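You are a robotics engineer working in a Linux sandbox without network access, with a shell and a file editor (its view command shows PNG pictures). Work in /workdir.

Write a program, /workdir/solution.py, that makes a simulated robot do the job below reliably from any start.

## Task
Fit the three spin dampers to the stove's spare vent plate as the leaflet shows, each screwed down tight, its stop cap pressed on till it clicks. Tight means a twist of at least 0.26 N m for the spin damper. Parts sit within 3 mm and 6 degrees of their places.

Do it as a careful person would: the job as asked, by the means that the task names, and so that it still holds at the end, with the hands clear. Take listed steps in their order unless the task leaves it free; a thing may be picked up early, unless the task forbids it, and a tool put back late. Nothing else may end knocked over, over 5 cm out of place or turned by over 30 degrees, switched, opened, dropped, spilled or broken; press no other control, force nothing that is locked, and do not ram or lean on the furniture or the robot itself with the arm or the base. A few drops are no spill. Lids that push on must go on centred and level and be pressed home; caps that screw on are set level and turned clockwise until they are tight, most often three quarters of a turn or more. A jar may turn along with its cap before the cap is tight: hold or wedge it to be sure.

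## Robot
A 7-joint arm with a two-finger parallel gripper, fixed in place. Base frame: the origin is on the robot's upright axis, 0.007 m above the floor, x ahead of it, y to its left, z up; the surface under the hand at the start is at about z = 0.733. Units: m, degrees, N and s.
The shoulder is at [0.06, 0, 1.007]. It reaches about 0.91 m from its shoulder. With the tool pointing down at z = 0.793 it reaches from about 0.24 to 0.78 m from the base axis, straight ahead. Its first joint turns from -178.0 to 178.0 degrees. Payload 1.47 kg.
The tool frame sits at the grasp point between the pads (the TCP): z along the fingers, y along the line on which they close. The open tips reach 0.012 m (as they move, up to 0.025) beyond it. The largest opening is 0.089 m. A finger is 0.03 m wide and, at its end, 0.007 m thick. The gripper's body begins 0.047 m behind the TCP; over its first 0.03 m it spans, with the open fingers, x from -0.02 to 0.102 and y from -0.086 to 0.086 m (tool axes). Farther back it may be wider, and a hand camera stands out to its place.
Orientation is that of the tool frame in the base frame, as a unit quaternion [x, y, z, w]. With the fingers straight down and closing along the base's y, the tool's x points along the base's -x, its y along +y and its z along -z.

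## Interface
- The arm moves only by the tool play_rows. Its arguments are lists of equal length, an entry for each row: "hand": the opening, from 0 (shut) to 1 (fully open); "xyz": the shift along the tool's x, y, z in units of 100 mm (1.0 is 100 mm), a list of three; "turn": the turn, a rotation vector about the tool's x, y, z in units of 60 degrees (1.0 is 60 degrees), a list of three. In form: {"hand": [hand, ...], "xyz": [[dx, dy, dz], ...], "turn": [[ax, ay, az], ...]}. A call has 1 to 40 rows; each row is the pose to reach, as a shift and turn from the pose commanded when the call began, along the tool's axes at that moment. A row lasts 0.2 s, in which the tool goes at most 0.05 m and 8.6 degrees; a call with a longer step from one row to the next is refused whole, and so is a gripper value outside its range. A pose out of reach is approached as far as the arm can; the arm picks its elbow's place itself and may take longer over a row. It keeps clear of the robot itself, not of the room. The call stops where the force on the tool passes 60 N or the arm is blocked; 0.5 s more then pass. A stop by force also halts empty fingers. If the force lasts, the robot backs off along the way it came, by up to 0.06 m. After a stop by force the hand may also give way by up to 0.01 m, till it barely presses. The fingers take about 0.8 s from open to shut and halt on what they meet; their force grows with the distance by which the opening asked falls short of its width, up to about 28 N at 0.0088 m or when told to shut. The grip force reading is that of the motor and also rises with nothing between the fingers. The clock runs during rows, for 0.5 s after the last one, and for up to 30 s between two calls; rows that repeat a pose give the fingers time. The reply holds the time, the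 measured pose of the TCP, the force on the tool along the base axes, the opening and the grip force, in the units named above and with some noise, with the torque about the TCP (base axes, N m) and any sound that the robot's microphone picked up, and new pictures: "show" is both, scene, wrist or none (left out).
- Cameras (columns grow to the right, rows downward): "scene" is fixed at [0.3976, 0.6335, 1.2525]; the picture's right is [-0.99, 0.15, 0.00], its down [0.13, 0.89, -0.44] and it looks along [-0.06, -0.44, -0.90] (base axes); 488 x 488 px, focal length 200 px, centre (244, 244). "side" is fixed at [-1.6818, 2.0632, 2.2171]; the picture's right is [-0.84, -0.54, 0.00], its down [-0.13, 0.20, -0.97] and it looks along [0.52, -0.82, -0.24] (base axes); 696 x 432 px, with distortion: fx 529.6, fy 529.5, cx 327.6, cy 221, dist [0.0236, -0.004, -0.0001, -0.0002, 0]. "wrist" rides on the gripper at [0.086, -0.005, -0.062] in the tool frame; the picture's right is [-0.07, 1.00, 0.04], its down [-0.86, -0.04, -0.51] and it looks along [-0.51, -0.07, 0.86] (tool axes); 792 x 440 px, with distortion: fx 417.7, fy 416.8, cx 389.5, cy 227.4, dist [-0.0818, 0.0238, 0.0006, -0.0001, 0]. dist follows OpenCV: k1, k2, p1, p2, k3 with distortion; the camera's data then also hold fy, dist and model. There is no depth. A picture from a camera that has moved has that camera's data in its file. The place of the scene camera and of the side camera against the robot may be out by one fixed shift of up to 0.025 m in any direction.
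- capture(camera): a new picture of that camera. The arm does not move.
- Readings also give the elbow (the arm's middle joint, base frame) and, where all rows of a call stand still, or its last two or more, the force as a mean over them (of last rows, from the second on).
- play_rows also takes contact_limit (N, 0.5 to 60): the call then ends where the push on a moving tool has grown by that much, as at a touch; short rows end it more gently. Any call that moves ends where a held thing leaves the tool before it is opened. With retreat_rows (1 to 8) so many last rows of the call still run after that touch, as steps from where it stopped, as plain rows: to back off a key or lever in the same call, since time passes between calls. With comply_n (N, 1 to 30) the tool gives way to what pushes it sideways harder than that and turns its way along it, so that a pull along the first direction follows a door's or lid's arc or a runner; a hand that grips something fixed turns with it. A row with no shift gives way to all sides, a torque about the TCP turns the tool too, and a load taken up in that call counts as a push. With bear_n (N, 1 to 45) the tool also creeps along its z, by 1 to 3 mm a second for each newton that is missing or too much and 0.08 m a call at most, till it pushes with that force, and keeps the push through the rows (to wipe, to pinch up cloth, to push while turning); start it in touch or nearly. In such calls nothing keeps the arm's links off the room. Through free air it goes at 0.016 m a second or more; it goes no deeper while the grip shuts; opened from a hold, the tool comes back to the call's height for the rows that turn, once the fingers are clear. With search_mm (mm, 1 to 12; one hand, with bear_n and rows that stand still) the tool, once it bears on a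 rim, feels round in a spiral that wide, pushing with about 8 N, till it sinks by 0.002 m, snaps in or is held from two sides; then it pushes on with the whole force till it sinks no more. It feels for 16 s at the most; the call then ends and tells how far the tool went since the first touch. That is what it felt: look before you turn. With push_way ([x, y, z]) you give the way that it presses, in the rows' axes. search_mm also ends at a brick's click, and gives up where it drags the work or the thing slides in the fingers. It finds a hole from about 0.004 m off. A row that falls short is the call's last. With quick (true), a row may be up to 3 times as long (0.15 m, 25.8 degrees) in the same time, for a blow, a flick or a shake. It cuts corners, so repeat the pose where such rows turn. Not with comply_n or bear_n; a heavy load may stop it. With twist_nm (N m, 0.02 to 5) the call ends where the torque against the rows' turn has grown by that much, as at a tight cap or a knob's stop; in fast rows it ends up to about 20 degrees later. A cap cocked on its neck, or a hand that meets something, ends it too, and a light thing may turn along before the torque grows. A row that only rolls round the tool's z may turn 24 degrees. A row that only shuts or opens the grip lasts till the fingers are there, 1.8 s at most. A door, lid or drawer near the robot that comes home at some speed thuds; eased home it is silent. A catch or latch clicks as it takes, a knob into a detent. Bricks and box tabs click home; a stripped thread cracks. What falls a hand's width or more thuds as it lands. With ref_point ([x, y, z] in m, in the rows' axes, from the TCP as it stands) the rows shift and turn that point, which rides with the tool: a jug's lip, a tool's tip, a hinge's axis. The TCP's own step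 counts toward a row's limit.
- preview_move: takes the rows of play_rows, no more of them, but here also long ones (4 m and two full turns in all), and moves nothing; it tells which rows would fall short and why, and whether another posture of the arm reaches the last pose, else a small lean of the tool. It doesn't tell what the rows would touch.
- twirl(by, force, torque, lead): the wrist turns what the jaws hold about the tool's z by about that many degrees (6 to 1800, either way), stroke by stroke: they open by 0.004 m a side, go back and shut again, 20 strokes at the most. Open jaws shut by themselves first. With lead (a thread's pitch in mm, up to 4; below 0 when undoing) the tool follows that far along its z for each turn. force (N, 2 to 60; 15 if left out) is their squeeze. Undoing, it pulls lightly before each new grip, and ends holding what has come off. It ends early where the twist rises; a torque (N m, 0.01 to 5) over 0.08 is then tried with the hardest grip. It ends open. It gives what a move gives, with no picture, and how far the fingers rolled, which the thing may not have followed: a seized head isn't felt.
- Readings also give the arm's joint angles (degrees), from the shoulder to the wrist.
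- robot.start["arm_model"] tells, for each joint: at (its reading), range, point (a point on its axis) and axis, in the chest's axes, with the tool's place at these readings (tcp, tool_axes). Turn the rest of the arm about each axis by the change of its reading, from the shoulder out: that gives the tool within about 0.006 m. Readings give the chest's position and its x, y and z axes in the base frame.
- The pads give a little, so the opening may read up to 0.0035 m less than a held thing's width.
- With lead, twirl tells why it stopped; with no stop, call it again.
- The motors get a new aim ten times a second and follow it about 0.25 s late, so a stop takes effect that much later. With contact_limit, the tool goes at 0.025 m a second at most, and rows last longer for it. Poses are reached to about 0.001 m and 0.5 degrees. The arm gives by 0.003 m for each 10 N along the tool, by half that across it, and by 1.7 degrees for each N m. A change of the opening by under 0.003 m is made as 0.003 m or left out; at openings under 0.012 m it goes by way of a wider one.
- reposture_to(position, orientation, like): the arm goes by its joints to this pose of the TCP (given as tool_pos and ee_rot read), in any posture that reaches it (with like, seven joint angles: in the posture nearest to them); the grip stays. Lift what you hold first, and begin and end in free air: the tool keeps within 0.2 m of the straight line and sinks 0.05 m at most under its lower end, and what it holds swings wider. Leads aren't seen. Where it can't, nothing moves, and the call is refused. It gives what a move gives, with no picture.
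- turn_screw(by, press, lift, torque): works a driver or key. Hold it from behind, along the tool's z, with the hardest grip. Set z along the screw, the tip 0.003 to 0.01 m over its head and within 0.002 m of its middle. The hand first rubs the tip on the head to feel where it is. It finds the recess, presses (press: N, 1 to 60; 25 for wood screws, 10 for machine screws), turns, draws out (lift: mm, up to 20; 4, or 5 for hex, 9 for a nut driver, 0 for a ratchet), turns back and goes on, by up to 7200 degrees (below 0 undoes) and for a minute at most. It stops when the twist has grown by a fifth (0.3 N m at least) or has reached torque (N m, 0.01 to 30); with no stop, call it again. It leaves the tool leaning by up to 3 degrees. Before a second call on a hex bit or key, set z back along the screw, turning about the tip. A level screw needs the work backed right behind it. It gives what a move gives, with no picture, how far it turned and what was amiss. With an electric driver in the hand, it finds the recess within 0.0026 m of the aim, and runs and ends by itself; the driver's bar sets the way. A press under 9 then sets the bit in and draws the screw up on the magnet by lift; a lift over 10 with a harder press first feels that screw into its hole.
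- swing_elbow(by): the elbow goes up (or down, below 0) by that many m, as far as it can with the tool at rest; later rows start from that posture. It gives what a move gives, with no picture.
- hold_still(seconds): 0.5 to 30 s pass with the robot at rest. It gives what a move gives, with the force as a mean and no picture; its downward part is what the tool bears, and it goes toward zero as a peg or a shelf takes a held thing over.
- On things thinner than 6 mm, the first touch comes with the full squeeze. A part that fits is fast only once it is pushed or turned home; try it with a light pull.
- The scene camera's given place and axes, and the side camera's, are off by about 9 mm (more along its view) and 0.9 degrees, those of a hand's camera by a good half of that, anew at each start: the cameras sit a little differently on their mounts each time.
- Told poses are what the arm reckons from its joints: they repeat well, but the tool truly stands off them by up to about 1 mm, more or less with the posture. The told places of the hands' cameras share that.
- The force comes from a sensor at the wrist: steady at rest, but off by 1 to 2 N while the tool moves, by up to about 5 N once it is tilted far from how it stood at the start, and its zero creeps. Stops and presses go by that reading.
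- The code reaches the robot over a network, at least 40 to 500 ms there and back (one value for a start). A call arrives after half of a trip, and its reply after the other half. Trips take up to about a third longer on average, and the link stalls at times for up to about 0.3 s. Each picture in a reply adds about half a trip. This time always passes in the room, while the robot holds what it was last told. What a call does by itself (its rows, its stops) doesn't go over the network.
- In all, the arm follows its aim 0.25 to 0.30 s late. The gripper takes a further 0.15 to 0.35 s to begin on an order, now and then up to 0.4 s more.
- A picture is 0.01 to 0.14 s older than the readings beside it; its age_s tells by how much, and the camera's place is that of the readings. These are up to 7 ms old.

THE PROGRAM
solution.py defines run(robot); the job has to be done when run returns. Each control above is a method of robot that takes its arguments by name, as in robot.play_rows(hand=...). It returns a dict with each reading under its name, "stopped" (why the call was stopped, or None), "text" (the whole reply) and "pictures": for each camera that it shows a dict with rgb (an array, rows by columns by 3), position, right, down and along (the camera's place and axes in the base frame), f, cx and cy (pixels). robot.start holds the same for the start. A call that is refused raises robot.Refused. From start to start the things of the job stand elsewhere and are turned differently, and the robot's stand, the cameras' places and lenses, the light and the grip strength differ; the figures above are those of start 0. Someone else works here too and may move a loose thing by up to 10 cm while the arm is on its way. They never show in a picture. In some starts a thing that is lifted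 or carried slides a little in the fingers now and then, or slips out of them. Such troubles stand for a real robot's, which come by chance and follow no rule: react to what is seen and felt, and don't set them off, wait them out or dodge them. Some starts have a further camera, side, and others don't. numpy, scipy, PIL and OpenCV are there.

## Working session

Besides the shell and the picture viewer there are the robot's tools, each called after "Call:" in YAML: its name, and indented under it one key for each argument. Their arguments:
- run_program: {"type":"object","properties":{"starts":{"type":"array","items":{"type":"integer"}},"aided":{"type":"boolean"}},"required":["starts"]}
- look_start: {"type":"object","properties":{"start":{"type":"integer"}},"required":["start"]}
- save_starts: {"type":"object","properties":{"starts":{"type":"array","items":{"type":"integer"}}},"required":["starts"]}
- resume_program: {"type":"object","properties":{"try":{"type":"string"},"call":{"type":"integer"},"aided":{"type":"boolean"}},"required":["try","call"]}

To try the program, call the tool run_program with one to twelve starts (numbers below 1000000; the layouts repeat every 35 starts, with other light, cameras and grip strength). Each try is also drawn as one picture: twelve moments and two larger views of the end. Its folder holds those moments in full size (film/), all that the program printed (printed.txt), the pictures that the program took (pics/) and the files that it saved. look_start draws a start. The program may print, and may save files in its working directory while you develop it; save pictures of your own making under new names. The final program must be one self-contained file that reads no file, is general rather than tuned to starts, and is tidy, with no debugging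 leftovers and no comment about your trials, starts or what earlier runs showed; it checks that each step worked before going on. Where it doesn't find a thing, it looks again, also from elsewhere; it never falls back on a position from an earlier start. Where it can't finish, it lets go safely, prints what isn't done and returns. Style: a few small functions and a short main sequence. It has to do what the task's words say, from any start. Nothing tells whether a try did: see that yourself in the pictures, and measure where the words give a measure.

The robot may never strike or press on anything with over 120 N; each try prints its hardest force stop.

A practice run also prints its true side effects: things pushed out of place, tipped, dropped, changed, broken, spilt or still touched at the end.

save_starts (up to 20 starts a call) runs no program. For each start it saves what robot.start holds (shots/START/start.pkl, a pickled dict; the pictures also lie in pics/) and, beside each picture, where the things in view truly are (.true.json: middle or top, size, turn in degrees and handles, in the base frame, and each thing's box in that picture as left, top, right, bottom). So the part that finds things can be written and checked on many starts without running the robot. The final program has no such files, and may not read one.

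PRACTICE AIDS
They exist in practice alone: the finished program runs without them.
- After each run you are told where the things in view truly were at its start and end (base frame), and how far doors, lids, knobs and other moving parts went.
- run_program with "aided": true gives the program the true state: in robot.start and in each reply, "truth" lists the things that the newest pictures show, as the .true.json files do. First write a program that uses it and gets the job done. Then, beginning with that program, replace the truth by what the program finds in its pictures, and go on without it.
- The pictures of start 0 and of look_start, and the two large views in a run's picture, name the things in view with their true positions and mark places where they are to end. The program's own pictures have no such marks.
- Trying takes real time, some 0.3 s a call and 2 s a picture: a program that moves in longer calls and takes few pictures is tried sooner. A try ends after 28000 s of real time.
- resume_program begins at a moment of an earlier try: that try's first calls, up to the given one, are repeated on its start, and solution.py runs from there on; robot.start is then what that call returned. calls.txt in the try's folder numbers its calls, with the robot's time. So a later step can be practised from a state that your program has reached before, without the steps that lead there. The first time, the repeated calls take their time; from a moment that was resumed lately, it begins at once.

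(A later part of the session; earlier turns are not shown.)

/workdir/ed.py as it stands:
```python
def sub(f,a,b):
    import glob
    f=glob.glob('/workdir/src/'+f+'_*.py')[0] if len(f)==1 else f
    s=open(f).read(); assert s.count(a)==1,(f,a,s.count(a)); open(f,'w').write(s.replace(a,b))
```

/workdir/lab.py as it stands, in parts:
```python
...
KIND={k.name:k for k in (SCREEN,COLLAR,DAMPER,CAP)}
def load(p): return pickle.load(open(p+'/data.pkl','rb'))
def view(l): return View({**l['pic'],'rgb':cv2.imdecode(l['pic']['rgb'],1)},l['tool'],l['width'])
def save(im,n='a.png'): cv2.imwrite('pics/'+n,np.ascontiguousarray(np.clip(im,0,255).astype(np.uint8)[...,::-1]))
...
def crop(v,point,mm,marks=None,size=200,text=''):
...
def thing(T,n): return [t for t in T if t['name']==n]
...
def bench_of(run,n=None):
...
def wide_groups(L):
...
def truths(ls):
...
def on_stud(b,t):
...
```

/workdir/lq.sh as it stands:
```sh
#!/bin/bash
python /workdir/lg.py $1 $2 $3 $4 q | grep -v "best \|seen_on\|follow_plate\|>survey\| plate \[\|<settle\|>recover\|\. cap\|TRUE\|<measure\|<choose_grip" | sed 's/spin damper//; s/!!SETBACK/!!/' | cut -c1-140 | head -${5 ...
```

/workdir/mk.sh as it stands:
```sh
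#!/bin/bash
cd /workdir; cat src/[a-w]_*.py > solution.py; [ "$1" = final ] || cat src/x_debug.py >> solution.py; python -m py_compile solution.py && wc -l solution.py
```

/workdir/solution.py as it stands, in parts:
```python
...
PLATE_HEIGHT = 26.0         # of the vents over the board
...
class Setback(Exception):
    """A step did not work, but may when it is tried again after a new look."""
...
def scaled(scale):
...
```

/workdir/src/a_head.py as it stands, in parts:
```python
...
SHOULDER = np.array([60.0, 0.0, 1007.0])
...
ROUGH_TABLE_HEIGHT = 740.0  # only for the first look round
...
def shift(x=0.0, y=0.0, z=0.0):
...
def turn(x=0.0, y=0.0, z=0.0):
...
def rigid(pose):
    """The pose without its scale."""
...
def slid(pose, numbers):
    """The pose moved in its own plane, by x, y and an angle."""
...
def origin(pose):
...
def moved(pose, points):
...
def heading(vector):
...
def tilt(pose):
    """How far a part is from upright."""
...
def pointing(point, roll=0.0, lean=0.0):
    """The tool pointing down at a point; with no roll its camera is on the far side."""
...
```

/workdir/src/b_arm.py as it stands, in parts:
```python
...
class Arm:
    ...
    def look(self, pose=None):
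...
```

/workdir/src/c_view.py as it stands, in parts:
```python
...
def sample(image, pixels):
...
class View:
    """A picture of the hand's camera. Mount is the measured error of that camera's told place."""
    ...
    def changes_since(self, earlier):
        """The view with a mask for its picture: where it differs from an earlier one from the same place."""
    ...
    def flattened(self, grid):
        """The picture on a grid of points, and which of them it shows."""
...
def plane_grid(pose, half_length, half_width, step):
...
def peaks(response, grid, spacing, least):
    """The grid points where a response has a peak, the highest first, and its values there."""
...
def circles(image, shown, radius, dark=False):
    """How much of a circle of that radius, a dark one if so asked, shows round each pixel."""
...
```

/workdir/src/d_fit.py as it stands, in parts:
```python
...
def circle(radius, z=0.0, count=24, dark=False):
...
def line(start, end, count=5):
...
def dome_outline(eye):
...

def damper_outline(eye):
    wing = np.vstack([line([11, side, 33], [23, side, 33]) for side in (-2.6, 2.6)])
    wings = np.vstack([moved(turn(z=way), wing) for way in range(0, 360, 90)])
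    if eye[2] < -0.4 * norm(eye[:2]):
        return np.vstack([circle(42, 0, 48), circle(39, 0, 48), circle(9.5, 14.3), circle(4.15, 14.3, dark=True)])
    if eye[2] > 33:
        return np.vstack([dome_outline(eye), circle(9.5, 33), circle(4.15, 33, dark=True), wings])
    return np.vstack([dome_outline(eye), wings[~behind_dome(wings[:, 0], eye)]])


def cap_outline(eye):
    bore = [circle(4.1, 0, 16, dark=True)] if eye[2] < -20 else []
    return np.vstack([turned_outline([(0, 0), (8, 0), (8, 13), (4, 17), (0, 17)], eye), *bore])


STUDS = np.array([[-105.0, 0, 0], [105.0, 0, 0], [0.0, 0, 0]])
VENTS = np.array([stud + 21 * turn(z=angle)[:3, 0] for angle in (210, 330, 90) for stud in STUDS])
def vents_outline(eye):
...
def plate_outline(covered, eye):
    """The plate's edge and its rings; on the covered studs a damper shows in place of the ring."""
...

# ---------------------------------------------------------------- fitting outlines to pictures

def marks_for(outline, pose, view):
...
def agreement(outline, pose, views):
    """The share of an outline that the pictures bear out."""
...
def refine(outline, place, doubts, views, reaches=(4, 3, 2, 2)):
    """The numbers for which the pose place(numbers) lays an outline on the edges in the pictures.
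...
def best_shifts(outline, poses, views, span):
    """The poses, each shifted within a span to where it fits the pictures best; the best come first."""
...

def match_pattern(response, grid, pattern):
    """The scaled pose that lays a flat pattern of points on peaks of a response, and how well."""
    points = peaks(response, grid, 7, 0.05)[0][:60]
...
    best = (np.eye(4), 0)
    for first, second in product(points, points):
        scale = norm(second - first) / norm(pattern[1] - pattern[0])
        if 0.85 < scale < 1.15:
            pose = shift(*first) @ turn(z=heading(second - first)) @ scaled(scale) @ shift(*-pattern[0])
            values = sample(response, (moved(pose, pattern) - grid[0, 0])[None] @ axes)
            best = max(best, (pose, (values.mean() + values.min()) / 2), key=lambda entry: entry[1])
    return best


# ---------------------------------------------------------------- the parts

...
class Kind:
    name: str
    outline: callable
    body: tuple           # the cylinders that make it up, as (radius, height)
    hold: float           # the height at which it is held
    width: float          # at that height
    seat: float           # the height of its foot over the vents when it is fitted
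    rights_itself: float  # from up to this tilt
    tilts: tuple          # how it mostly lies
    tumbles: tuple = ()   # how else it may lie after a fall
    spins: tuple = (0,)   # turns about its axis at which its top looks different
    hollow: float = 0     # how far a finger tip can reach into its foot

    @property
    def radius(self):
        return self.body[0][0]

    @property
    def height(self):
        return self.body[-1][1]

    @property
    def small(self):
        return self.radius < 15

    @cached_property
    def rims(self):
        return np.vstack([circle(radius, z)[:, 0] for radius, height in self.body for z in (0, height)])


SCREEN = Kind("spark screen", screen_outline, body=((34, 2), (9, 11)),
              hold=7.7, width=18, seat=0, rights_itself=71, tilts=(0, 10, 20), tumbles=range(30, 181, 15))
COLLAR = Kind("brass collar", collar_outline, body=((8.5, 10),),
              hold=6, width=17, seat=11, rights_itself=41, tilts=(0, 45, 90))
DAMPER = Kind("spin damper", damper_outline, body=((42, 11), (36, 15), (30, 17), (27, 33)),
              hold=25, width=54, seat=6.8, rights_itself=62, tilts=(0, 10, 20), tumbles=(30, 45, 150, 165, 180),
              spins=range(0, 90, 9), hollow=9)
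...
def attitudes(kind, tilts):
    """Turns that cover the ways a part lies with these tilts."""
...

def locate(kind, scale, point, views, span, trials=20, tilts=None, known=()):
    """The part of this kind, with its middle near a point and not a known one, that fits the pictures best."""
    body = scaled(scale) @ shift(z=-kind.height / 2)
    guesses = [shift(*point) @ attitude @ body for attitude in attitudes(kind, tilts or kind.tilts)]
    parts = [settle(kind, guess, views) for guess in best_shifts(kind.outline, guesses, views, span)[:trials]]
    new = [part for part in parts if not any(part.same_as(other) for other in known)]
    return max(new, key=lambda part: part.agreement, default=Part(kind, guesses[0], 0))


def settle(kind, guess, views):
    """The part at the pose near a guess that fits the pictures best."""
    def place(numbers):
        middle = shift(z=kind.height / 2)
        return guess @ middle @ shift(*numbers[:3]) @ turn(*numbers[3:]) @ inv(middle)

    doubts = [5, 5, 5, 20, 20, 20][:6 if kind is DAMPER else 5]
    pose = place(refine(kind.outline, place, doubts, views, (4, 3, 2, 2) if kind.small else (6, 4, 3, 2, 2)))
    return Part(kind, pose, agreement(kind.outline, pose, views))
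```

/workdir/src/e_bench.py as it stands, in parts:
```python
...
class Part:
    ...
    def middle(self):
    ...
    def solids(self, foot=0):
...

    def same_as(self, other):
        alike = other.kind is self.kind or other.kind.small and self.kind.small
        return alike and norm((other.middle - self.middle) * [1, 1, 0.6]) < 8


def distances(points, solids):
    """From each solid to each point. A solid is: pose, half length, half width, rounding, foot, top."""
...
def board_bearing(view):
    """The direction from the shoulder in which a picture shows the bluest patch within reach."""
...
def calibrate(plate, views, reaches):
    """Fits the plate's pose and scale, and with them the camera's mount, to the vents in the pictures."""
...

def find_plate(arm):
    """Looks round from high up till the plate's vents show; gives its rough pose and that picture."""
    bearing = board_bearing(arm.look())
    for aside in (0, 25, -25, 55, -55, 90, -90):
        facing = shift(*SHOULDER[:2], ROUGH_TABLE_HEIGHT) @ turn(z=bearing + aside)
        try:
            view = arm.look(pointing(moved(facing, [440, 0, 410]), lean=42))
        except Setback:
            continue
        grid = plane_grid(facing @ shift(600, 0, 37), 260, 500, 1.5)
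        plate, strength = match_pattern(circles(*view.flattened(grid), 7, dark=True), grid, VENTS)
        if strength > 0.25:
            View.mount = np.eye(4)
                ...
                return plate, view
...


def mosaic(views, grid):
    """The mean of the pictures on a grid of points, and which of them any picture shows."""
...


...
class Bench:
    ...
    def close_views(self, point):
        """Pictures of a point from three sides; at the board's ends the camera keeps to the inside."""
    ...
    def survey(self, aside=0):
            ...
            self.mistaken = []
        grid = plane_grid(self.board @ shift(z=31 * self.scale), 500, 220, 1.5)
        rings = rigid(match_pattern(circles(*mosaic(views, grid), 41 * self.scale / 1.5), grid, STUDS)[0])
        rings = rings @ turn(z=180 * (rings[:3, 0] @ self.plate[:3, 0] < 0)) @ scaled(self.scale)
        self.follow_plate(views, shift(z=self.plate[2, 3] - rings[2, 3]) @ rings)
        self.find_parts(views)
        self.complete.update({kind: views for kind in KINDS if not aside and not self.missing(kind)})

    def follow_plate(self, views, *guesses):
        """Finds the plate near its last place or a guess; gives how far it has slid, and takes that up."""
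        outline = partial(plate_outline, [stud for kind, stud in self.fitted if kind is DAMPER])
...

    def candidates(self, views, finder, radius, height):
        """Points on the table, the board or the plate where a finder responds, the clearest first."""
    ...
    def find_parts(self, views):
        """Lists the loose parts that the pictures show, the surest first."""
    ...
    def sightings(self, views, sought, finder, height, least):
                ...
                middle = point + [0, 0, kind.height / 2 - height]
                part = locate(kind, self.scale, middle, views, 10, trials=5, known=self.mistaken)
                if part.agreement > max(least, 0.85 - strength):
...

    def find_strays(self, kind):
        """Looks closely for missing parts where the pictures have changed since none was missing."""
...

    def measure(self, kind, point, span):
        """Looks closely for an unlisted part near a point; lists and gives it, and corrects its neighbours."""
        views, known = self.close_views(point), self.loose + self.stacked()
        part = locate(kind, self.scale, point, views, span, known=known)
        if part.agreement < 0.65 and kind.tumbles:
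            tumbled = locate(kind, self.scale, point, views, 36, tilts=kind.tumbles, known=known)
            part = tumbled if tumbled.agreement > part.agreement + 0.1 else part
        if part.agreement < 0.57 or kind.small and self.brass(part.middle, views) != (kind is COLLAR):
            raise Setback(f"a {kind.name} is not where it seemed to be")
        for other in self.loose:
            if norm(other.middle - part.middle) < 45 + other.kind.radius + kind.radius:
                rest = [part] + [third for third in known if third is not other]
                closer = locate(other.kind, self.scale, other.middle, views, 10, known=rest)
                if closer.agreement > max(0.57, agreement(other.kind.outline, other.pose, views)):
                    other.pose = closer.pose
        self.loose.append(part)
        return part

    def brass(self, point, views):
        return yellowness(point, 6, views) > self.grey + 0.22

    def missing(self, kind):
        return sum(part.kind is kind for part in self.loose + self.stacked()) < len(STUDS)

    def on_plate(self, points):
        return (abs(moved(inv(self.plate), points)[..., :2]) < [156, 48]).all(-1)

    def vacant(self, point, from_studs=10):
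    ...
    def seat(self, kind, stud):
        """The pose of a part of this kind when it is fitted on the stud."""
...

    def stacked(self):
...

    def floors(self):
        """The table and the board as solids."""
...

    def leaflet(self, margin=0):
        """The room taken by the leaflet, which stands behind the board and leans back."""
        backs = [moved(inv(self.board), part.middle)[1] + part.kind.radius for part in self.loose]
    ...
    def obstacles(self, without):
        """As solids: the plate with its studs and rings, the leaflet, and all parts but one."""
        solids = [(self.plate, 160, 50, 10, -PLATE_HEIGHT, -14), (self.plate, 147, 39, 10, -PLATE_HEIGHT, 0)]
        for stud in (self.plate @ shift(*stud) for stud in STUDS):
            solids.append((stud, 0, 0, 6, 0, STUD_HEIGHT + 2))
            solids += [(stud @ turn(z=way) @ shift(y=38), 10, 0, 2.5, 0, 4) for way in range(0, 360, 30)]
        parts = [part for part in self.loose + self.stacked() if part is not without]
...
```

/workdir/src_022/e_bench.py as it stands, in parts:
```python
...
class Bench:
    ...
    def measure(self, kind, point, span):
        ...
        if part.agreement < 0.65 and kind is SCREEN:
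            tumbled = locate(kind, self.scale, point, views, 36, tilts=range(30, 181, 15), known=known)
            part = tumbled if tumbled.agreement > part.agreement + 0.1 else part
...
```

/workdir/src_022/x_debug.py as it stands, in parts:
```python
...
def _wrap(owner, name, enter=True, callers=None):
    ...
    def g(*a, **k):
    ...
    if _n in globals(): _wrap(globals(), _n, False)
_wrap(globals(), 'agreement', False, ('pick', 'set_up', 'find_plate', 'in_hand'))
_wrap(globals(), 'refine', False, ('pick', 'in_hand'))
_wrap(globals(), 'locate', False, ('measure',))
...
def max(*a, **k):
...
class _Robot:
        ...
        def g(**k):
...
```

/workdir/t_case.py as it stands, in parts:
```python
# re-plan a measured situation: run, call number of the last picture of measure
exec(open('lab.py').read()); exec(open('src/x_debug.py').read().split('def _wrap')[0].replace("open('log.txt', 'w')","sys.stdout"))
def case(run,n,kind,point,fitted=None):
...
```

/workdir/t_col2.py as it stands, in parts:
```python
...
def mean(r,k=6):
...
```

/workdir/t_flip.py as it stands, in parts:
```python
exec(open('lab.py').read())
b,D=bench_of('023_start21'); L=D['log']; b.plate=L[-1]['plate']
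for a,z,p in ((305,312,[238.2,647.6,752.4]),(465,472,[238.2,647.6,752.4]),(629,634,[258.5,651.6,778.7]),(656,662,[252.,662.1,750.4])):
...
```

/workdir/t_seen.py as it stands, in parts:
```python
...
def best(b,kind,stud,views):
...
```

View /workdir/pics/a.png

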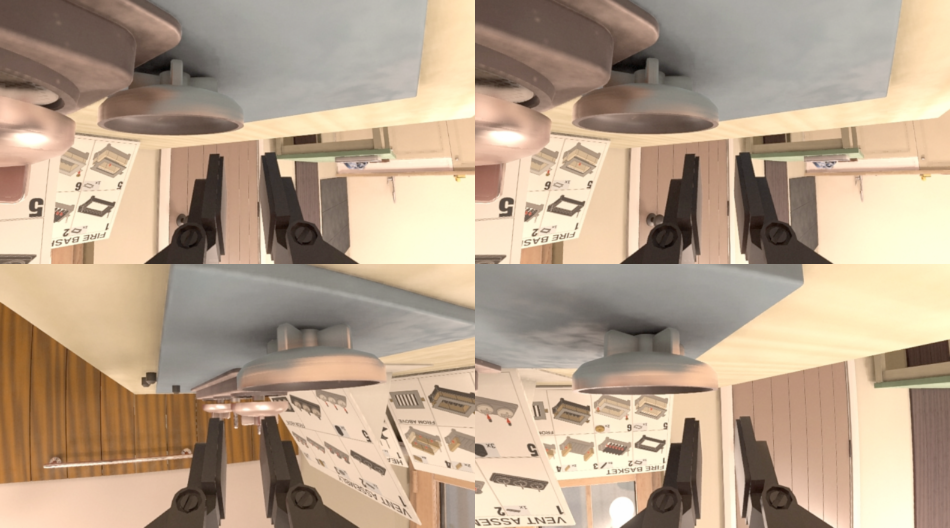

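```bash
cd /workdir; python - <<'E'
from ed import sub
s=open('src/d_fit.py').read()
a=s.index('def damper_outline'); b=s.index('def cap_outline')
s=s[:a]+'''def damper_outline(eye):
    """A damper from above, from below or from the side."""
    dome, rim = dome_outline(eye), circle(42, 0, 48)
    if eye[2] > 33:
        wing = np.vstack([line([11, side, 33], [23, side, 33]) for side in (-2.6, 2.6)])
        wings = [moved(turn(z=way), wing) for way in range(0, 360, 90)]
        return np.vstack([dome, circle(9.5, 33), circle(4.15, 33, dark=True), *wings])
    if eye[2] < -0.4 * norm(eye[:2]):
        return np.vstack([rim, circle(39, 0, 48), circle(9.5, 14.3), circle(4.15, 14.3, dark=True)])
    return np.vstack([dome[dome[:, 0, 2] > 7], rim[(eye[2] < 0) | (rim[:, 0] @ eye > 0)]])


'''+s[b:]
open('src/d_fit.py','w').write(s)
sub('d','''    tumbles: tuple = ()   # how else it may lie after a fall
''','')
sub('d',', tumbles=range(30, 181, 15))',')')
sub('d',' tumbles=(30, 45, 150, 165, 180),','')
sub('e','and kind.tumbles:','and not kind.small:')
sub('e','tilts=kind.tumbles','tilts=range(30, 181, 15)')
E
cat > t_stray.py <<'E'
exec(open('lab.py').read())
import sys
ims=[]
for run,n in (('024_start10',467),('024_start10',535),('024_start10',369),('024_start14',429),('024_start21',594),('024_start11',469),('023_start21',298)):
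    b,D=bench_of(run); L=D['log']; G=wide_groups(L); g=max((g for g in G if L[g[-1]]['n']<=n),key=lambda g:g[0]); ref=G[2] if run!='024_start21' else G[3]
    b.plate=L[g[-1]]['plate']; T=truths([L[i] for i in g]); b.fitted=[(KIND[t['name']],on_stud(b,t)) for t in T if on_stud(b,t) is not None]
    b.latest=[view(L[i]) for i in g]; b.complete={DAMPER:[view(L[i]) for i in ref]}; b.grey+=.03; b.find_parts(b.latest)
    true=[np.multiply(t['centre'],1000) for t in T if t['name']=='spin damper' and t['tilt']>20 and t['centre'][2]>.5][0]
    pts=[]; b.measure=lambda k,p,s:pts.append(p); b.missing=lambda k:True; b.find_strays(DAMPER)
    print(run,n,moved(inv(b.plate),true).round(),[(p-true).round().astype(int).tolist() if norm(p-true)<80 else '-' for p in pts])
    grid=plane_grid(shift(*true)@turn(z=heading(b.plate[:3,0])),110,75,1)
    ims.append(np.vstack([255*(mosaic(b.latest[2:3],grid)[0]/255)**.7,np.dstack([np.mean([255*v.changes_since(e).flattened(grid)[0] for v,e in zip(b.latest,b.complete[DAMPER])],0)]*3)]))
save(np.hstack(ims[:5]))
E
python t_stray.py
```

```text
024_start10 467 [  3. -23.  45.] ['-', '-', [-29, 43, -29], '-']
024_start10 535 [  3. -23.  45.] ['-', '-', '-', [-37, 50, -29], '-']
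024_start10 369 [-78.  -6.  41.] ['-', [12, -8, -25], '-', '-']
024_start14 429 [ 32. -74.   1.] [[17, -21, -22], '-', '-', '-']
024_start21 594 [ 14. -77.  -1.] ['-', '-', '-', '-', [-55, -52, -21], '-']
024_start11 469 [ -7. -72.   6.] [[9, -2, -29], '-', '-', '-']
023_start21 298 [-272.  -21.    6.] [[-21, -3, -28]]
```

View /workdir/pics/a.png

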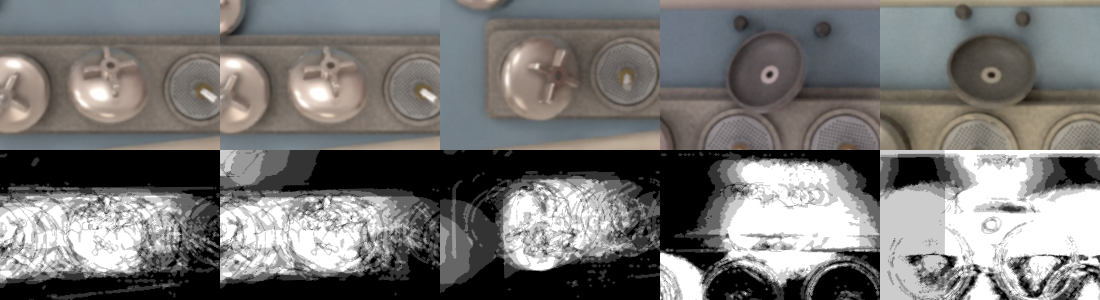

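```bash
cd /workdir && python - <<'E'
from ed import sub
sub('c','''    """The grid points where a response has a peak, the highest first, and its values there."""
    top = (response >= cv2.dilate(response, np.ones((spacing, spacing)))) & (response > least)
    order = np.argsort(-response[top])
    return grid[top][order], response[top][order]
''','''    """The grid points with the highest response, no two within so many cells, each with its value."""
    response, found = response.astype(np.float32), []
    while len(found) < 60 and response.max() > least:
        _, value, _, (column, row) = cv2.minMaxLoc(response)
        found.append((grid[row, column], value))
        cv2.circle(response, (column, row), round(spacing), 0, cv2.FILLED)
    return found
''')
sub('d','points = peaks(response, grid, 7, 0.05)[0][:60]','points = [point for point, _ in peaks(response, grid, 6, 0.05)]')
sub('e','''    def candidates(self, views, finder, radius, height):
''','''    def candidates(self, views, finder, radius, height, spacing):
''')
sub('e','''        on_plate = self.on_plate(grids[0])
''','''        on_plate, on_table = self.on_plate(grids[0]), moved(inv(self.table_edge), grids[0])[..., 1] > 3
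''')
sub('e','''        return list(zip(*peaks(layers.max(0), points, int(1.4 * radius) | 1, 0.2)))
''','''        return peaks(layers.max(0) * on_table, points, spacing / 1.5, 0.2)
''')
sub('e','finder, sought.radius, height)','finder, sought.radius, height, 1.2 * sought.radius)')
sub('e','''        for point, _ in self.candidates(masks, blobs, kind.radius, kind.height / 2)[:8]:
            if self.missing(kind) and moved(inv(self.table_edge), point)[1] > 0:
''','''        for point, _ in self.candidates(masks, blobs, kind.radius, kind.height / 2 + kind.radius / 3, 36)[:12]:
            if self.missing(kind):
''')
E
sed -i "s/('024_start21',594)/('024_start21',625)/" t_stray.py; (python t_stray.py; cat t_cal.py | head -20) & python t_surv2.py 1 023 022_start5 024_start10 | sed 's/np.float64//g' > /tmp/s.txt; wait; cat /tmp/s.txt
```

```text
024_start10 467 [  3. -23.  45.] ['-', '-', [-29, 39, -15], [1, 18, -15], '-', '-', [24, -10, -15], '-', '-', '-', '-', '-']
024_start10 535 [  3. -23.  45.] ['-', '-', '-', '-', [-42, 49, -15], [-12, 29, -15], '-', '-', [15, 4, -15], '-', '-', '-']
024_start10 369 [-78.  -6.  41.] ['-', [7, -10, -11], '-', [-16, 17, -11], '-', '-', [34, -34, -11], '-', '-', '-', '-', '-']
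024_start14 429 [ 32. -74.   1.] [[15, -22, -8], '-', [44, -43, -8], [-12, 2, -8], '-', [-19, -35, -8], [24, 13, -8], '-', [11, -58, -8], '-', '-', '-']
024_start21 625 [ 14. -77.  -1.] [[1, -9, -7], '-', '-', '-', '-', '-', '-', '-', [31, -28, -7], '-', '-', [-22, 19, -7]]
024_start11 469 [ -7. -72.   6.] [[7, -1, -15], '-', '-', '-', '-', [1, 35, -15], '-', [31, -28, -15], '-', '-', '-', [-27, 11, -15]]
023_start21 298 [-272.  -21.    6.] [[-21, -3, -14], [-35, 30, -14], '-', '-', [15, -4, -14], [1, 29, -14], [-25, -39, -14], [-57, -1, -14], '-', '-', [52, -2, -14], '-']
exec(open('lab.py').read())
for p in SETS:
    D=load(p); View.mount=np.eye(4); V=[view(l) for l in D['log'][:9]]; t0=time.time()
    pl=thing(D['truth'],'vent plate')[0]; s0=pl['size'][0]/.34; true=np.r_[pl['centre'][:2],pl['foot_top_z'][0]+.026*s0]*1000
    grid=plane_grid(shift(60,0,777)@turn(z=heading(origin(V[0].pose)-SHOULDER)-90)@shift(y=600),500,260,1.5)
    rough,s,q=match_pattern(circles(*V[0].flattened(grid),7,True),grid,VENTS)
    P=rough@S(s)
    for U in (V[:1],V[:1]+V[6:],V):
        P0,M0=P,View.mount
        def place(n):
            View.mount=M0@shift(*n[5:8])@turn(*n[8:]); return P0@shift(*n[:3])@turn(z=n[3])@S(1+n[4])
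        n=refine(vents_outline,place,[30,30,30,10,.1,5,5,5,.5,.5,.5],U,(45,8,4,2,2) if len(U)>1 else (4,2)); P=place(n)
    s=norm(P[:3,0])
    print(p[-7:],'q %.2f'%q,origin(rough)-true,'->',origin(P)-true,'s %.3f %.3f'%(s,s0),origin(View.mount),turn_of(View.mount),np.array([agreement(vents_outline,P,[v]) for v in V])*10,round(time.time()-t0,1))
    pickle.dump((P@inv(S(s)),s,View.mount),open(p+'/cal.pkl','wb'))
022_start51 25 12 miss [] false [] low {'screen': (0.85), 'collar': (0.82), 'damper': (0.69), 'cap': (0.82)}
022_start52 25 12 miss [] false [] low {'screen': (0.75), 'collar': (0.9), 'damper': (0.69), 'cap': (0.82)}
022_start53 25 12 miss [] false [] low {'screen': (0.72), 'collar': (0.87), 'damper': (0.69), 'cap': (0.6)}
022_start55 26 12 miss [] false [] low {'screen': (0.75), 'collar': (0.88), 'damper': (0.67), 'cap': (0.77)}
022_start57 25 12 miss [] false [] low {'screen': (0.87), 'collar': (0.68), 'damper': (0.68), 'cap': (0.82)}
023_start10 26 12 miss [] false [] low {'screen': (0.78), 'collar': (0.83), 'damper': (0.65), 'cap': (0.79)}
023_start11 25 12 miss [] false [] low {'screen': (0.89), 'collar': (0.85), 'damper': (0.69), 'cap': (0.73)}
023_start13 25 12 miss [] false [] low {'screen': (0.88), 'collar': (0.61), 'damper': (0.67), 'cap': (0.81)}
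023_start14 26 12 miss [] false [] low {'screen': (0.73), 'collar': (0.81), 'damper': (0.59), 'cap': (0.77)}
023_start19 26 12 miss [] false [] low {'screen': (0.68), 'collar': (0.73), 'damper': (0.62), 'cap': (0.72)}
023_start21 25 12 miss [] false [] low {'screen': (0.79), 'collar': (0.83), 'damper': (0.69), 'cap': (0.78)}
023_start4 25 12 miss [] false [] low {'screen': (0.81), 'collar': (0.81), 'damper': (0.7), 'cap': (0.82)}
023_start6 25 12 miss [] false [] low {'screen': (0.83), 'collar': (0.78), 'damper': (0.67), 'cap': (0.8)}
024_start10 25 12 miss [] false [] low {'screen': (0.77), 'collar': (0.86), 'damper': (0.63), 'cap': (0.79)}
```

```bash
cd /workdir && cat > t_fp2.py <<'E'
exec(open('lab.py').read())
o=[]
for run in sorted(glob.glob('runs/02[23]_*')+glob.glob('runs/019_*')):
    D=load(run); L=D['log']; l=[l for l in L if 'find_plate' in l['tag']][-1]; View.mount=np.eye(4); v=view(l)
    facing=shift(*SHOULDER[:2],ROUGH_TABLE_HEIGHT)@turn(z=heading(origin(l['tool'])-SHOULDER)); grid=plane_grid(facing@shift(600,0,37),260,500,1.5)
    plate,q=match_pattern(circles(*v.flattened(grid),7,dark=True),grid,VENTS); plate=calibrate(plate,[v],(4,2)); o.append('%.2f/%.2f'%(q,agreement(vents_outline,plate,[v])))
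print(*o)
b,D=bench_of('024_start11'); L=D['log']
for i,l in enumerate(L):
    if 'pick' in l['tag'] and l['n']>640:
        t=min((t for t in truths(L[i-3:i]) if t['name']=='spin damper'),key=lambda t:norm(np.multiply(t['centre'],1000)-origin(l['tool'])))
        p=locate(DAMPER,b.scale,np.multiply(t['centre'],1000),[view(x) for x in L[i-3:i]],10,tilts=(0,180)); v=view(l)
        place=lambda n: shift(*l['tool'][:3,:2]@n)@p.pose; s=refine(damper_outline,place,[2,2],[v],(6,3,2)); print(l['n'],t['tilt'],s,'%.2f'%agreement(damper_outline,place(s),[v]))
E
cat > t_false.py <<'E'
exec(open('lab.py').read())
for run in ('023_start4','023_start13','023_start19','022_start53'):
    b,D=bench_of(run); L=D['log']; I=[i for i,l in enumerate(L) if 'seen_on' in l['tag']][::3]; o=[]
    for i in (I[0],I[5],I[6]):
        V=[view(l) for l in L[i:i+3]]; b.plate=L[i]['plate']; T=truths(L[i:i+3]); b.fitted=[(KIND[t['name']],on_stud(b,t)) for t in T if on_stud(b,t) is not None]
        p=moved(L[i+1]['tool'],[0,0,125]); p[2]=b.plate[2,3]+25
        for kind in (DAMPER,SCREEN)[:2 if i==I[0] else 1]:
            q=p if kind is DAMPER else moved(b.plate,[-20,0,17])
            r=locate(kind,b.scale,q,V,36,tilts=range(30,181,15),known=b.stacked()); o.append('%s %.2f t%.0f z%.0f'%(kind.name[6:9],r.agreement,tilt(r.pose),r.middle[2]-b.plate[2,3]))
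    print(run,' | '.join(o),flush=True)
E
python t_fp2.py > /tmp/s.txt & python t_false.py; wait; cat /tmp/s.txt
```

```text
023_start4 amp 0.51 t63 z2 | scr 0.57 t171 z-2 | amp 0.44 t163 z-7 | amp 0.42 t173 z-5
023_start13 amp 0.49 t62 z0 | scr 0.57 t178 z-1 | amp 0.46 t61 z1 | amp 0.46 t173 z5
023_start19 amp 0.45 t161 z-8 | scr 0.53 t175 z-3 | amp 0.46 t74 z4 | amp 0.47 t160 z-10
022_start53 amp 0.51 t63 z1 | scr 0.54 t169 z-0 | amp 0.49 t65 z-1 | amp 0.38 t173 z6
0.50/0.90 0.67/0.91 0.77/0.95 0.56/0.95 0.77/0.96 0.58/0.94 0.48/0.94 0.45/0.93 0.51/0.91 0.46/0.72 0.64/0.96 0.56/0.94 0.67/0.89 0.76/0.96 0.42/0.86 0.49/0.96 0.82/0.97 0.61/0.94 0.72/0.89 0.82/0.96 0.85/0.96 0.67/0.95
665 177 [-0.1  0.1] 0.72
698 177 [-0.  -0.1] 0.74
722 0 [-0.1  0.3] 0.71
747 0 [-0.2  0.3] 0.76
792 180 [-0.3  0.2] 0.59
825 180 [0.4 0. ] 0.67
858 180 [0.1 0.3] 0.61
891 180 [0.1 0. ] 0.63
924 180 [0.1 0.3] 0.61
```

```bash
cd /workdir && grep -m1 "<agreement" runs/022_start5[12]/log.txt; python - <<'E'
from ed import sub
s=open('src/d_fit.py').read()
a=s.index('def locate'); b=s.index('def settle')
s=s[:a]+'''def locate(kind, scale, point, views, span, possible, trials=20, tilts=None):
    """Of the possible parts of this kind with their middle near a point, the one that fits the pictures best."""
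    body = scaled(scale) @ shift(z=-kind.height / 2)
    guesses = [shift(*point) @ attitude @ body for attitude in attitudes(kind, tilts or kind.tilts)]
    parts = [settle(kind, guess, views) for guess in best_shifts(kind.outline, guesses, views, span)[:trials]]
    return max(filter(possible, parts), key=lambda part: part.agreement, default=Part(kind, guesses[0], 0))


'''+s[b:]
open('src/d_fit.py','w').write(s)
sub('e','''    def same_as(self, other):
        alike = other.kind is self.kind or other.kind.small and self.kind.small
        return alike and norm((other.middle - self.middle) * [1, 1, 0.6]) < 8
''','''    def none_of(self, others):
        """Whether none of the others could be this same part."""
        alike = [other for other in others if other.kind is self.kind or other.kind.small and self.kind.small]
        return all(norm((other.middle - self.middle) * [1, 1, 0.6]) > 8 for other in alike)
''')
sub('e','''views, 10, trials=5, known=self.mistaken)''','''views, 10, lambda part: part.none_of(self.mistaken), trials=5)''')
s=open('src/e_bench.py').read()
a=s.index('    def measure(self'); b=s.index('    def brass')
s=s[:a]+'''    def measure(self, kind, point, span):
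        """Looks closely for an unlisted part near a point; lists and gives it."""
        views = self.close_views(point)
        part = locate(kind, self.scale, point, views, span, self.has_room_for)
        if part.agreement < 0.65 and not kind.small:
            tumbled = locate(kind, self.scale, point, views, 36, self.has_room_for, tilts=range(30, 181, 15))
            part = tumbled if tumbled.agreement > part.agreement + 0.1 else part
        if part.agreement < 0.57 or kind.small and self.brass(part.middle, views) != (kind is COLLAR):
            raise Setback(f"a {kind.name} is not where it seemed to be")
        self.loose.append(part)
        for other in self.loose[:-1]:
            if norm(other.middle - part.middle) < 45 + other.kind.radius + kind.radius:
                self.correct(other, views)
        return part

    def correct(self, part, views):
        """Takes up a better pose for a listed part, if the pictures show one."""
        seen = locate(part.kind, self.scale, part.middle, views, 10, partial(self.has_room_for, without=part))
        if seen.agreement > max(0.57, agreement(part.kind.outline, part.pose, views)):
            part.pose = seen.pose

    def has_room_for(self, part, without=None):
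        """Whether a part is neither a known one nor sunk into the table, the board or the plate."""
        raised = moved(part.pose, part.kind.rims) + [0, 0, 8]
        return part.none_of(self.parts(without)) and distances(raised, self.floors() + self.slab()).min() > 0

'''+s[b:]
open('src/e_bench.py','w').write(s)
sub('e','for part in self.loose + self.stacked()) < len(STUDS)','for part in self.parts()) < len(STUDS)')
sub('e','''    def stacked(self):
        return [Part(kind, self.seat(kind, stud)) for kind, stud in self.fitted]
''','''    def parts(self, without=None):
        """All known parts, loose or fitted, but one."""
        stacked = [Part(kind, self.seat(kind, stud)) for kind, stud in self.fitted]
        return [part for part in self.loose if part is not without] + stacked
''')
sub('e','''    def leaflet(self, margin=0):
''','''    def slab(self):
        """The plate's flange and body as solids."""
        return [(self.plate, 160, 50, 10, -PLATE_HEIGHT, -14), (self.plate, 147, 39, 10, -PLATE_HEIGHT, 0)]

    def leaflet(self, margin=0):
''')
sub('e','''        solids = [(self.plate, 160, 50, 10, -PLATE_HEIGHT, -14), (self.plate, 147, 39, 10, -PLATE_HEIGHT, 0)]
''','''        solids = [*self.slab(), self.leaflet()]
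''')
sub('e','''        parts = [part for part in self.loose + self.stacked() if part is not without]
        return solids + [self.leaflet()] + [solid for part in parts for solid in part.solids()]
''','''        return solids + [solid for part in self.parts(without) for solid in part.solids()]
''')
E
grep -n "stacked\|same_as\|known=" src/*.py; sed -i "s/PLAN = .*/PLAN = {0: 'dd', 1: 'dd', 2: 'ddd'}/" src/x_drop2.py; echo "ATTEMPTS = 9" >> src/x_drop2.py
./mk.sh && cat src/x_drop2.py >> solution.py && python -m py_compile solution.py; python t_flip.py | head -6
```

```text
runs/022_start51/log.txt:   3    3 <agreement 0.900
runs/022_start52/log.txt:   3    3 <agreement 0.965
src/e_bench.py:324:        stacked = [Part(kind, self.seat(kind, stud)) for kind, stud in self.fitted]
src/e_bench.py:325:        return [part for part in self.loose if part is not without] + stacked
1514 solution.py
305 [259.4 651.5 779.5] 24 0.65 5s [(np.True_, np.False_)]
465 [259.8 651.5 779.2] 24 0.66 5s [(np.True_, np.False_)]
  ready True slant 24 roll -7 pitch 0 held [ 0.  -0.  43.1] lean 180 rest tilt 0 [603.3 207.2 791.2] roll -0 0s
629 [250.4 659.6 764. ] 180 0.92 13s []
656 [250.5 659.5 764.4] 180 0.91 13s []
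  ready False slant 50 roll 153 pitch 70 held [  9.4 -40.8  19.3] lean 50 rest tilt 60 [222.5 573.5 783. ] roll 28 4s
```

```bash
cd /workdir && cat > t_fp3.py <<'E'
exec(open('lab.py').read())
o=[]
for run in sorted(glob.glob('runs/02[23]_*')+glob.glob('runs/019_*')):
    D=load(run); L=D['log']; l=[l for l in L if 'find_plate' in l['tag']][-1]; View.mount=np.eye(4); v=view(l)
    facing=shift(*SHOULDER[:2],ROUGH_TABLE_HEIGHT)@turn(z=heading(origin(l['tool'])-SHOULDER)); grid=plane_grid(facing@shift(600,0,37),260,500,1.5)
    plate,q=match_pattern(circles(*v.flattened(grid),7,dark=True),grid,VENTS); r=[]
    for reaches in ((4,2),(4,4,2,2)):
        View.mount=np.eye(4); p=calibrate(plate,[v],reaches); r.append('%.2f'%agreement(vents_outline,p,[v]))
    o.append('/'.join(r))
print(*o)
E
python t_fp3.py
```

```text
0.90/0.90 0.91/0.91 0.95/0.95 0.95/0.95 0.96/0.96 0.94/0.94 0.94/0.94 0.93/0.93 0.91/0.91 0.72/0.72 0.96/0.96 0.94/0.94 0.89/0.89 0.96/0.96 0.86/0.86 0.96/0.96 0.97/0.97 0.94/0.95 0.89/0.90 0.96/0.96 0.96/0.96 0.95/0.95
```

```bash
cd /workdir && python - <<'E'
exec(open('lab.py').read())
D=load('runs/022_start51'); L=D['log']; l=[l for l in L if 'find_plate' in l['tag']][-1]; View.mount=np.eye(4); v=view(l)
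print([(t['centre'],t['yaw']) for t in l['truth'] if t['name']=='vent plate'],D['bench']['scale'])
ims=[]
for da in (0,.3,-.3):
  facing=shift(*SHOULDER[:2],ROUGH_TABLE_HEIGHT)@turn(z=heading(origin(l['tool'])-SHOULDER)+da); grid=plane_grid(facing@shift(600,0,37),260,500,1.5)
  View.mount=np.eye(4); plate,q=match_pattern(circles(*v.flattened(grid),7,dark=True),grid,VENTS); ims.append(crop(v,origin(plate),380,marks_for(vents_outline,plate,v),400)[100:300])
  p=calibrate(plate,[v],(4,2)); print(round(q,2),origin(p),heading(p[:3,0]),norm(p[:3,0]),agreement(vents_outline,p,[v]))
save(np.hstack(ims))
E
```

```text
[([0.507, 0.486, 0.805], -49.0)] 1.0501134369122056
0.46 [427.2 581.4 779.5] -48.064672875851386 1.0727688159386248 0.7212161333336786
0.47 [427.1 581.6 779.2] -48.049635770453285 1.0731221003070313 0.721271276116225
0.46 [427.1 581.4 779.4] -48.05679684579103 1.0725739054654575 0.7215036699649847
```

View /workdir/pics/a.png

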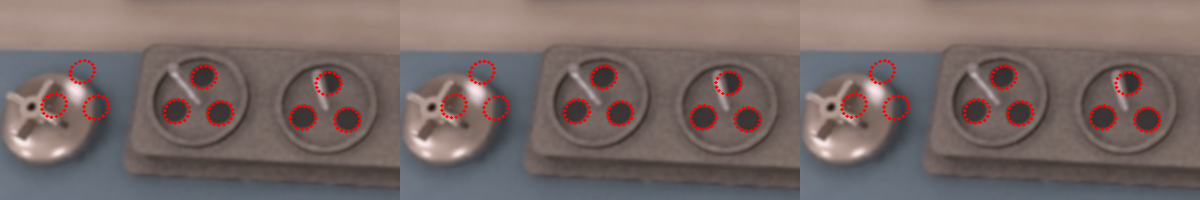

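```bash
cd /workdir && python lg.py 022 51 0 27 | grep -v "~\|\. " | cut -c1-150; python - <<'E'
exec(open('lab.py').read())
D=load('runs/022_start51'); L=D['log']; print([(l['n'],l['tag']) for l in L[:3]]); l=[l for l in L if 'find_plate' in l['tag']][-1]; View.mount=np.eye(4); v=view(l)
facing=shift(*SHOULDER[:2],ROUGH_TABLE_HEIGHT)@turn(z=heading(origin(l['tool'])-SHOULDER)); grid=plane_grid(facing@shift(600,0,37),260,500,1.5)
R=circles(*v.flattened(grid),7,dark=True); plate,q=match_pattern(R,grid,VENTS); np.set_printoptions(precision=2)
axes = pinv([grid[0, 1] - grid[0, 0], grid[1, 0] - grid[0, 0]])
for P in (plate,plate@shift(105),plate@shift(-105)): print(sample(R,(moved(P,VENTS)-grid[0,0])[None]@axes))
print([(moved(inv(plate),p)[:2].round().astype(int).tolist(),round(x,2)) for p,x in peaks(R,grid,6,.05)[:14]])
save(cv2.resize(v.image,None,fx=.8,fy=.8))
E
```

```text
3 <agreement 0.900
[(1, ['<lambda>', 'set_up', 'find_plate']), (3, ['<lambda>', 'set_up', 'find_plate']), (5, ['<lambda>', 'set_up', 'close_views'])]
[[0.62 0.89 0.75 0.34 0.88 0.87 0.27 0.5  0.82]]
[[0.75 0.81 0.89 0.87 0.72 0.88 0.82 0.06 0.5 ]]
[[ 0.04  0.75  0.62 -0.02  0.87  0.34 -0.    0.82  0.27]]
[([16, -10], 0.92), ([123, -9], 0.92), ([231, -10], 0.91), ([-2, 21], 0.91), ([48, -120], 0.89), ([193, -10], 0.89), ([87, -10], 0.89), ([-20, -10], 0.88), ([32, -148], 0.86), ([126, -107], 0.84), ([111, -139], 0.79), ([107, 22], 0.76), ([204, -172], 0.76), ([-140, -32], 0.73)]
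```

View /workdir/pics/a.png

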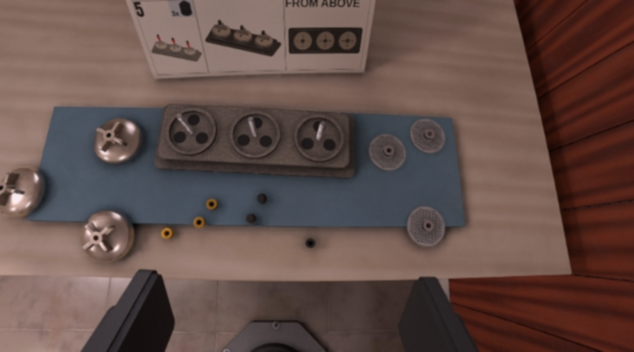

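```bash
cd /workdir; python - <<'E'
from ed import sub
s=open('src/d_fit.py').read()
a=s.index('def match_pattern'); b=s.index('# ---------------------------------------------------------------- the parts')
s=s[:a]+'''def match_pattern(response, grid, pattern):
    """The scaled poses that lay a flat pattern of points on peaks of a response, the best first."""
    points = [point for point, _ in peaks(response, grid, 6, 0.05)]
    axes = pinv([grid[0, 1] - grid[0, 0], grid[1, 0] - grid[0, 0]])
    poses = []
    for first, second in product(points, points):
        scale = norm(second - first) / norm(pattern[1] - pattern[0])
        if 0.85 < scale < 1.15:
            poses.append(shift(*first) @ turn(z=heading(second - first)) @ scaled(scale) @ shift(*-pattern[0]))
    return sorted(poses, key=lambda pose: -sample(response, (moved(pose, pattern) - grid[0, 0])[None] @ axes).mean())


'''+s[b:]
open('src/d_fit.py','w').write(s)
sub('d','''# ---------------------------------------------------------------- fitting outlines to pictures
''','''def bare_plate_outline(eye):
    return np.vstack([plate_outline([], eye), vents_outline(eye)])


# ---------------------------------------------------------------- fitting outlines to pictures
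''')
s=open('src/e_bench.py').read()
a=s.index('def find_plate'); b=s.index('def mosaic')
s=s[:a]+'''def plate_in(view, grid):
    """The plate's rough pose if the picture shows it within a grid; else None."""
    def place(guess, numbers):
        return slid(guess, numbers) @ scaled(1 + numbers[3])

    guesses = match_pattern(circles(*view.flattened(grid), 7, dark=True), grid, VENTS)[:12]
    plates = [place(guess, refine(vents_outline, partial(place, guess), [9, 9, 5, 0.1], [view])) for guess in guesses]
    plates = [plate for plate in plates if agreement(vents_outline, plate, [view]) > 0.65]
    return max(plates, key=lambda plate: agreement(bare_plate_outline, plate, [view]), default=None)


def find_plate(arm):
    """Looks round from high up till the plate's vents show; gives its rough pose and that picture."""
    View.mount = np.eye(4)
    bearing = board_bearing(arm.look())
    for aside in (0, 25, -25, 55, -55, 90, -90):
        facing = shift(*SHOULDER[:2], ROUGH_TABLE_HEIGHT) @ turn(z=bearing + aside)
        with suppress(Setback):
            view = arm.look(pointing(moved(facing, [440, 0, 410]), lean=42))
            plate = plate_in(view, plane_grid(facing @ shift(600, 0, 37), 260, 500, 1.5))
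            if plate is not None:
                return calibrate(plate, [view], (4, 2)), view
    raise Setback("the vent plate is nowhere to be seen")


'''+s[b:]
open('src/e_bench.py','w').write(s)
sub('e','''        grid = plane_grid(self.board @ shift(z=31 * self.scale), 500, 220, 1.5)
        rings = rigid(match_pattern(circles(*mosaic(views, grid), 41 * self.scale / 1.5), grid, STUDS)[0])
        rings = rings @ turn(z=180 * (rings[:3, 0] @ self.plate[:3, 0] < 0)) @ scaled(self.scale)
        self.follow_plate(views, shift(z=self.plate[2, 3] - rings[2, 3]) @ rings)
''','''        self.follow_plate(views, *self.rows_of_rings(views))
''')
sub('e','''    def follow_plate(self, views, *guesses):
''','''    def rows_of_rings(self, views):
        """The likeliest poses of the plate, by its three rings or the dampers over them."""
        grid = plane_grid(self.board @ shift(z=(PLATE_HEIGHT + 5) * self.scale), 500, 220, 1.5)
        rows = match_pattern(circles(*mosaic(views, grid), 41 * self.scale / 1.5), grid, STUDS)
        rows = [rigid(row) for row in rows if row[:3, 0] @ self.plate[:3, 0] > 0][:3]
        return [shift(z=self.plate[2, 3] - row[2, 3]) @ row @ scaled(self.scale) for row in rows]

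    def follow_plate(self, views, *guesses):
''')
sub('src/x_debug.py',"('pick', 'set_up', 'find_plate', 'in_hand')","('still_there', 'measure_plate')")
sub('src/x_debug.py',"_wrap(globals(), 'refine', False, ('pick', 'in_hand'))","_wrap(globals(), 'refine', False, ('still_there',))")
E
cat > t_fp3.py <<'E'
exec(open('lab.py').read())
import sys
for run in sorted(sum((glob.glob('runs/'+r+'_*') for r in sys.argv[1:]),[])):
    D=load(run); L=D['log']; i=[i for i,l in enumerate(L) if 'find_plate' in l['tag']][-1]; l=L[i]; View.mount=np.eye(4); v=view(l)
    facing=shift(*SHOULDER[:2],ROUGH_TABLE_HEIGHT)@turn(z=heading(origin(l['tool'])-SHOULDER)); grid=plane_grid(facing@shift(600,0,37),260,500,1.5)
    p=plate_in(v,grid); t=thing(l['truth'],'vent plate')[0]
    wrong=max(agreement(bare_plate_outline,p@m,[v]) for m in (shift(105),shift(-105),shift(y=-21)@turn(z=180)))
    a=(agreement(vents_outline,p,[v]),agreement(bare_plate_outline,p,[v]),wrong)
    p=calibrate(p,[v],(4,2)); far=[view(x) for x in L[i:i+4]]; near=[view(x) for x in L[i+4:i+9]]; wide=[view(L[j]) for j in wide_groups(L)[0]]
    p=calibrate(p,far,(45,8,4,2)); p=calibrate(p,far+near+wide,(30,8,4,2,2))
    print(run[5:].replace('_start','/'),'%.2f %.2f/%.2f'%a,'%.2f'%min(agreement(vents_outline,p,g) for g in (far,near,wide)),'e%.1f'%norm(origin(p)[:2]-np.multiply(t['centre'][:2],1000)),end=' | ')
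E
python t_fp3.py 019 022 > /tmp/s.txt & python t_fp3.py 023 017 021 | sed 's/0\././g'; wait; sed 's/0\././g' /tmp/s.txt
```

```text
017/1 .89 .85/.64 .91 e.2 | 017/15 .94 .79/.57 .89 e.5 | 017/24 .89 .78/.56 .91 e.6 | 017/33 .95 .85/.61 .93 e.8 | 017/8 .97 .75/.55 .92 e.9 | 017/9 .95 .84/.63 .86 e1.3 | 021/16 .83 .79/.58 .87 e.2 | 021/17 .91 .70/.55 .90 e.7 | 021/18 .93 .78/.58 .91 e1.7 | 021/3 .92 .75/.51 .94 e1.0 | 023/10 .85 .78/.56 .90 e.5 | 023/11 .96 .87/.65 .93 e1.0 | 023/13 .97 .85/.63 .91 e.7 | 023/14 .94 .86/.62 .93 e.6 | 023/19 .90 .71/.55 .90 e1.1 | 023/21 .95 .83/.62 .91 e.7 | 023/4 .96 .79/.60 .93 e.4 | 023/6 .95 .83/.57 .92 e1.8 | 019/1 .90 .85/.63 .90 e.2 | 019/12 .91 .87/.74 .90 e.2 | 019/33 .95 .84/.61 .93 e.8 | 019/5 .95 .83/.61 .93 e.5 | 019/8 .96 .76/.56 .93 e.9 | 019/9 .94 .85/.63 .91 e1.3 | 022/35 .94 .83/.61 .92 e.3 | 022/38 .93 .79/.54 .95 e.6 | 022/42 .92 .86/.64 .94 e.3 | 022/51 .90 .79/.60 .92 e.4 | 022/52 .96 .86/.65 .90 e.3 | 022/53 .94 .76/.56 .92 e.6 | 022/55 .89 .74/.56 .91 e.3 | 022/57 .96 .92/.70 .86 e1.3 | 
```

```bash
cd /workdir && python - <<'E'
from ed import sub
sub('e','(far, near, views)) < 0.7:','(far, near, views)) < 0.76:')
E
./mk.sh && cat src/x_drop2.py >> solution.py && echo "
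def print(*a, **k):
    import builtins
    if 'file' in k or a[0] == 'CRASH': builtins.print(*a, **k)
    elif a[0] == 'fitted': builtins.print(*a[:2])" >> solution.py && python -m py_compile solution.py
```

```text
1526 solution.py
```

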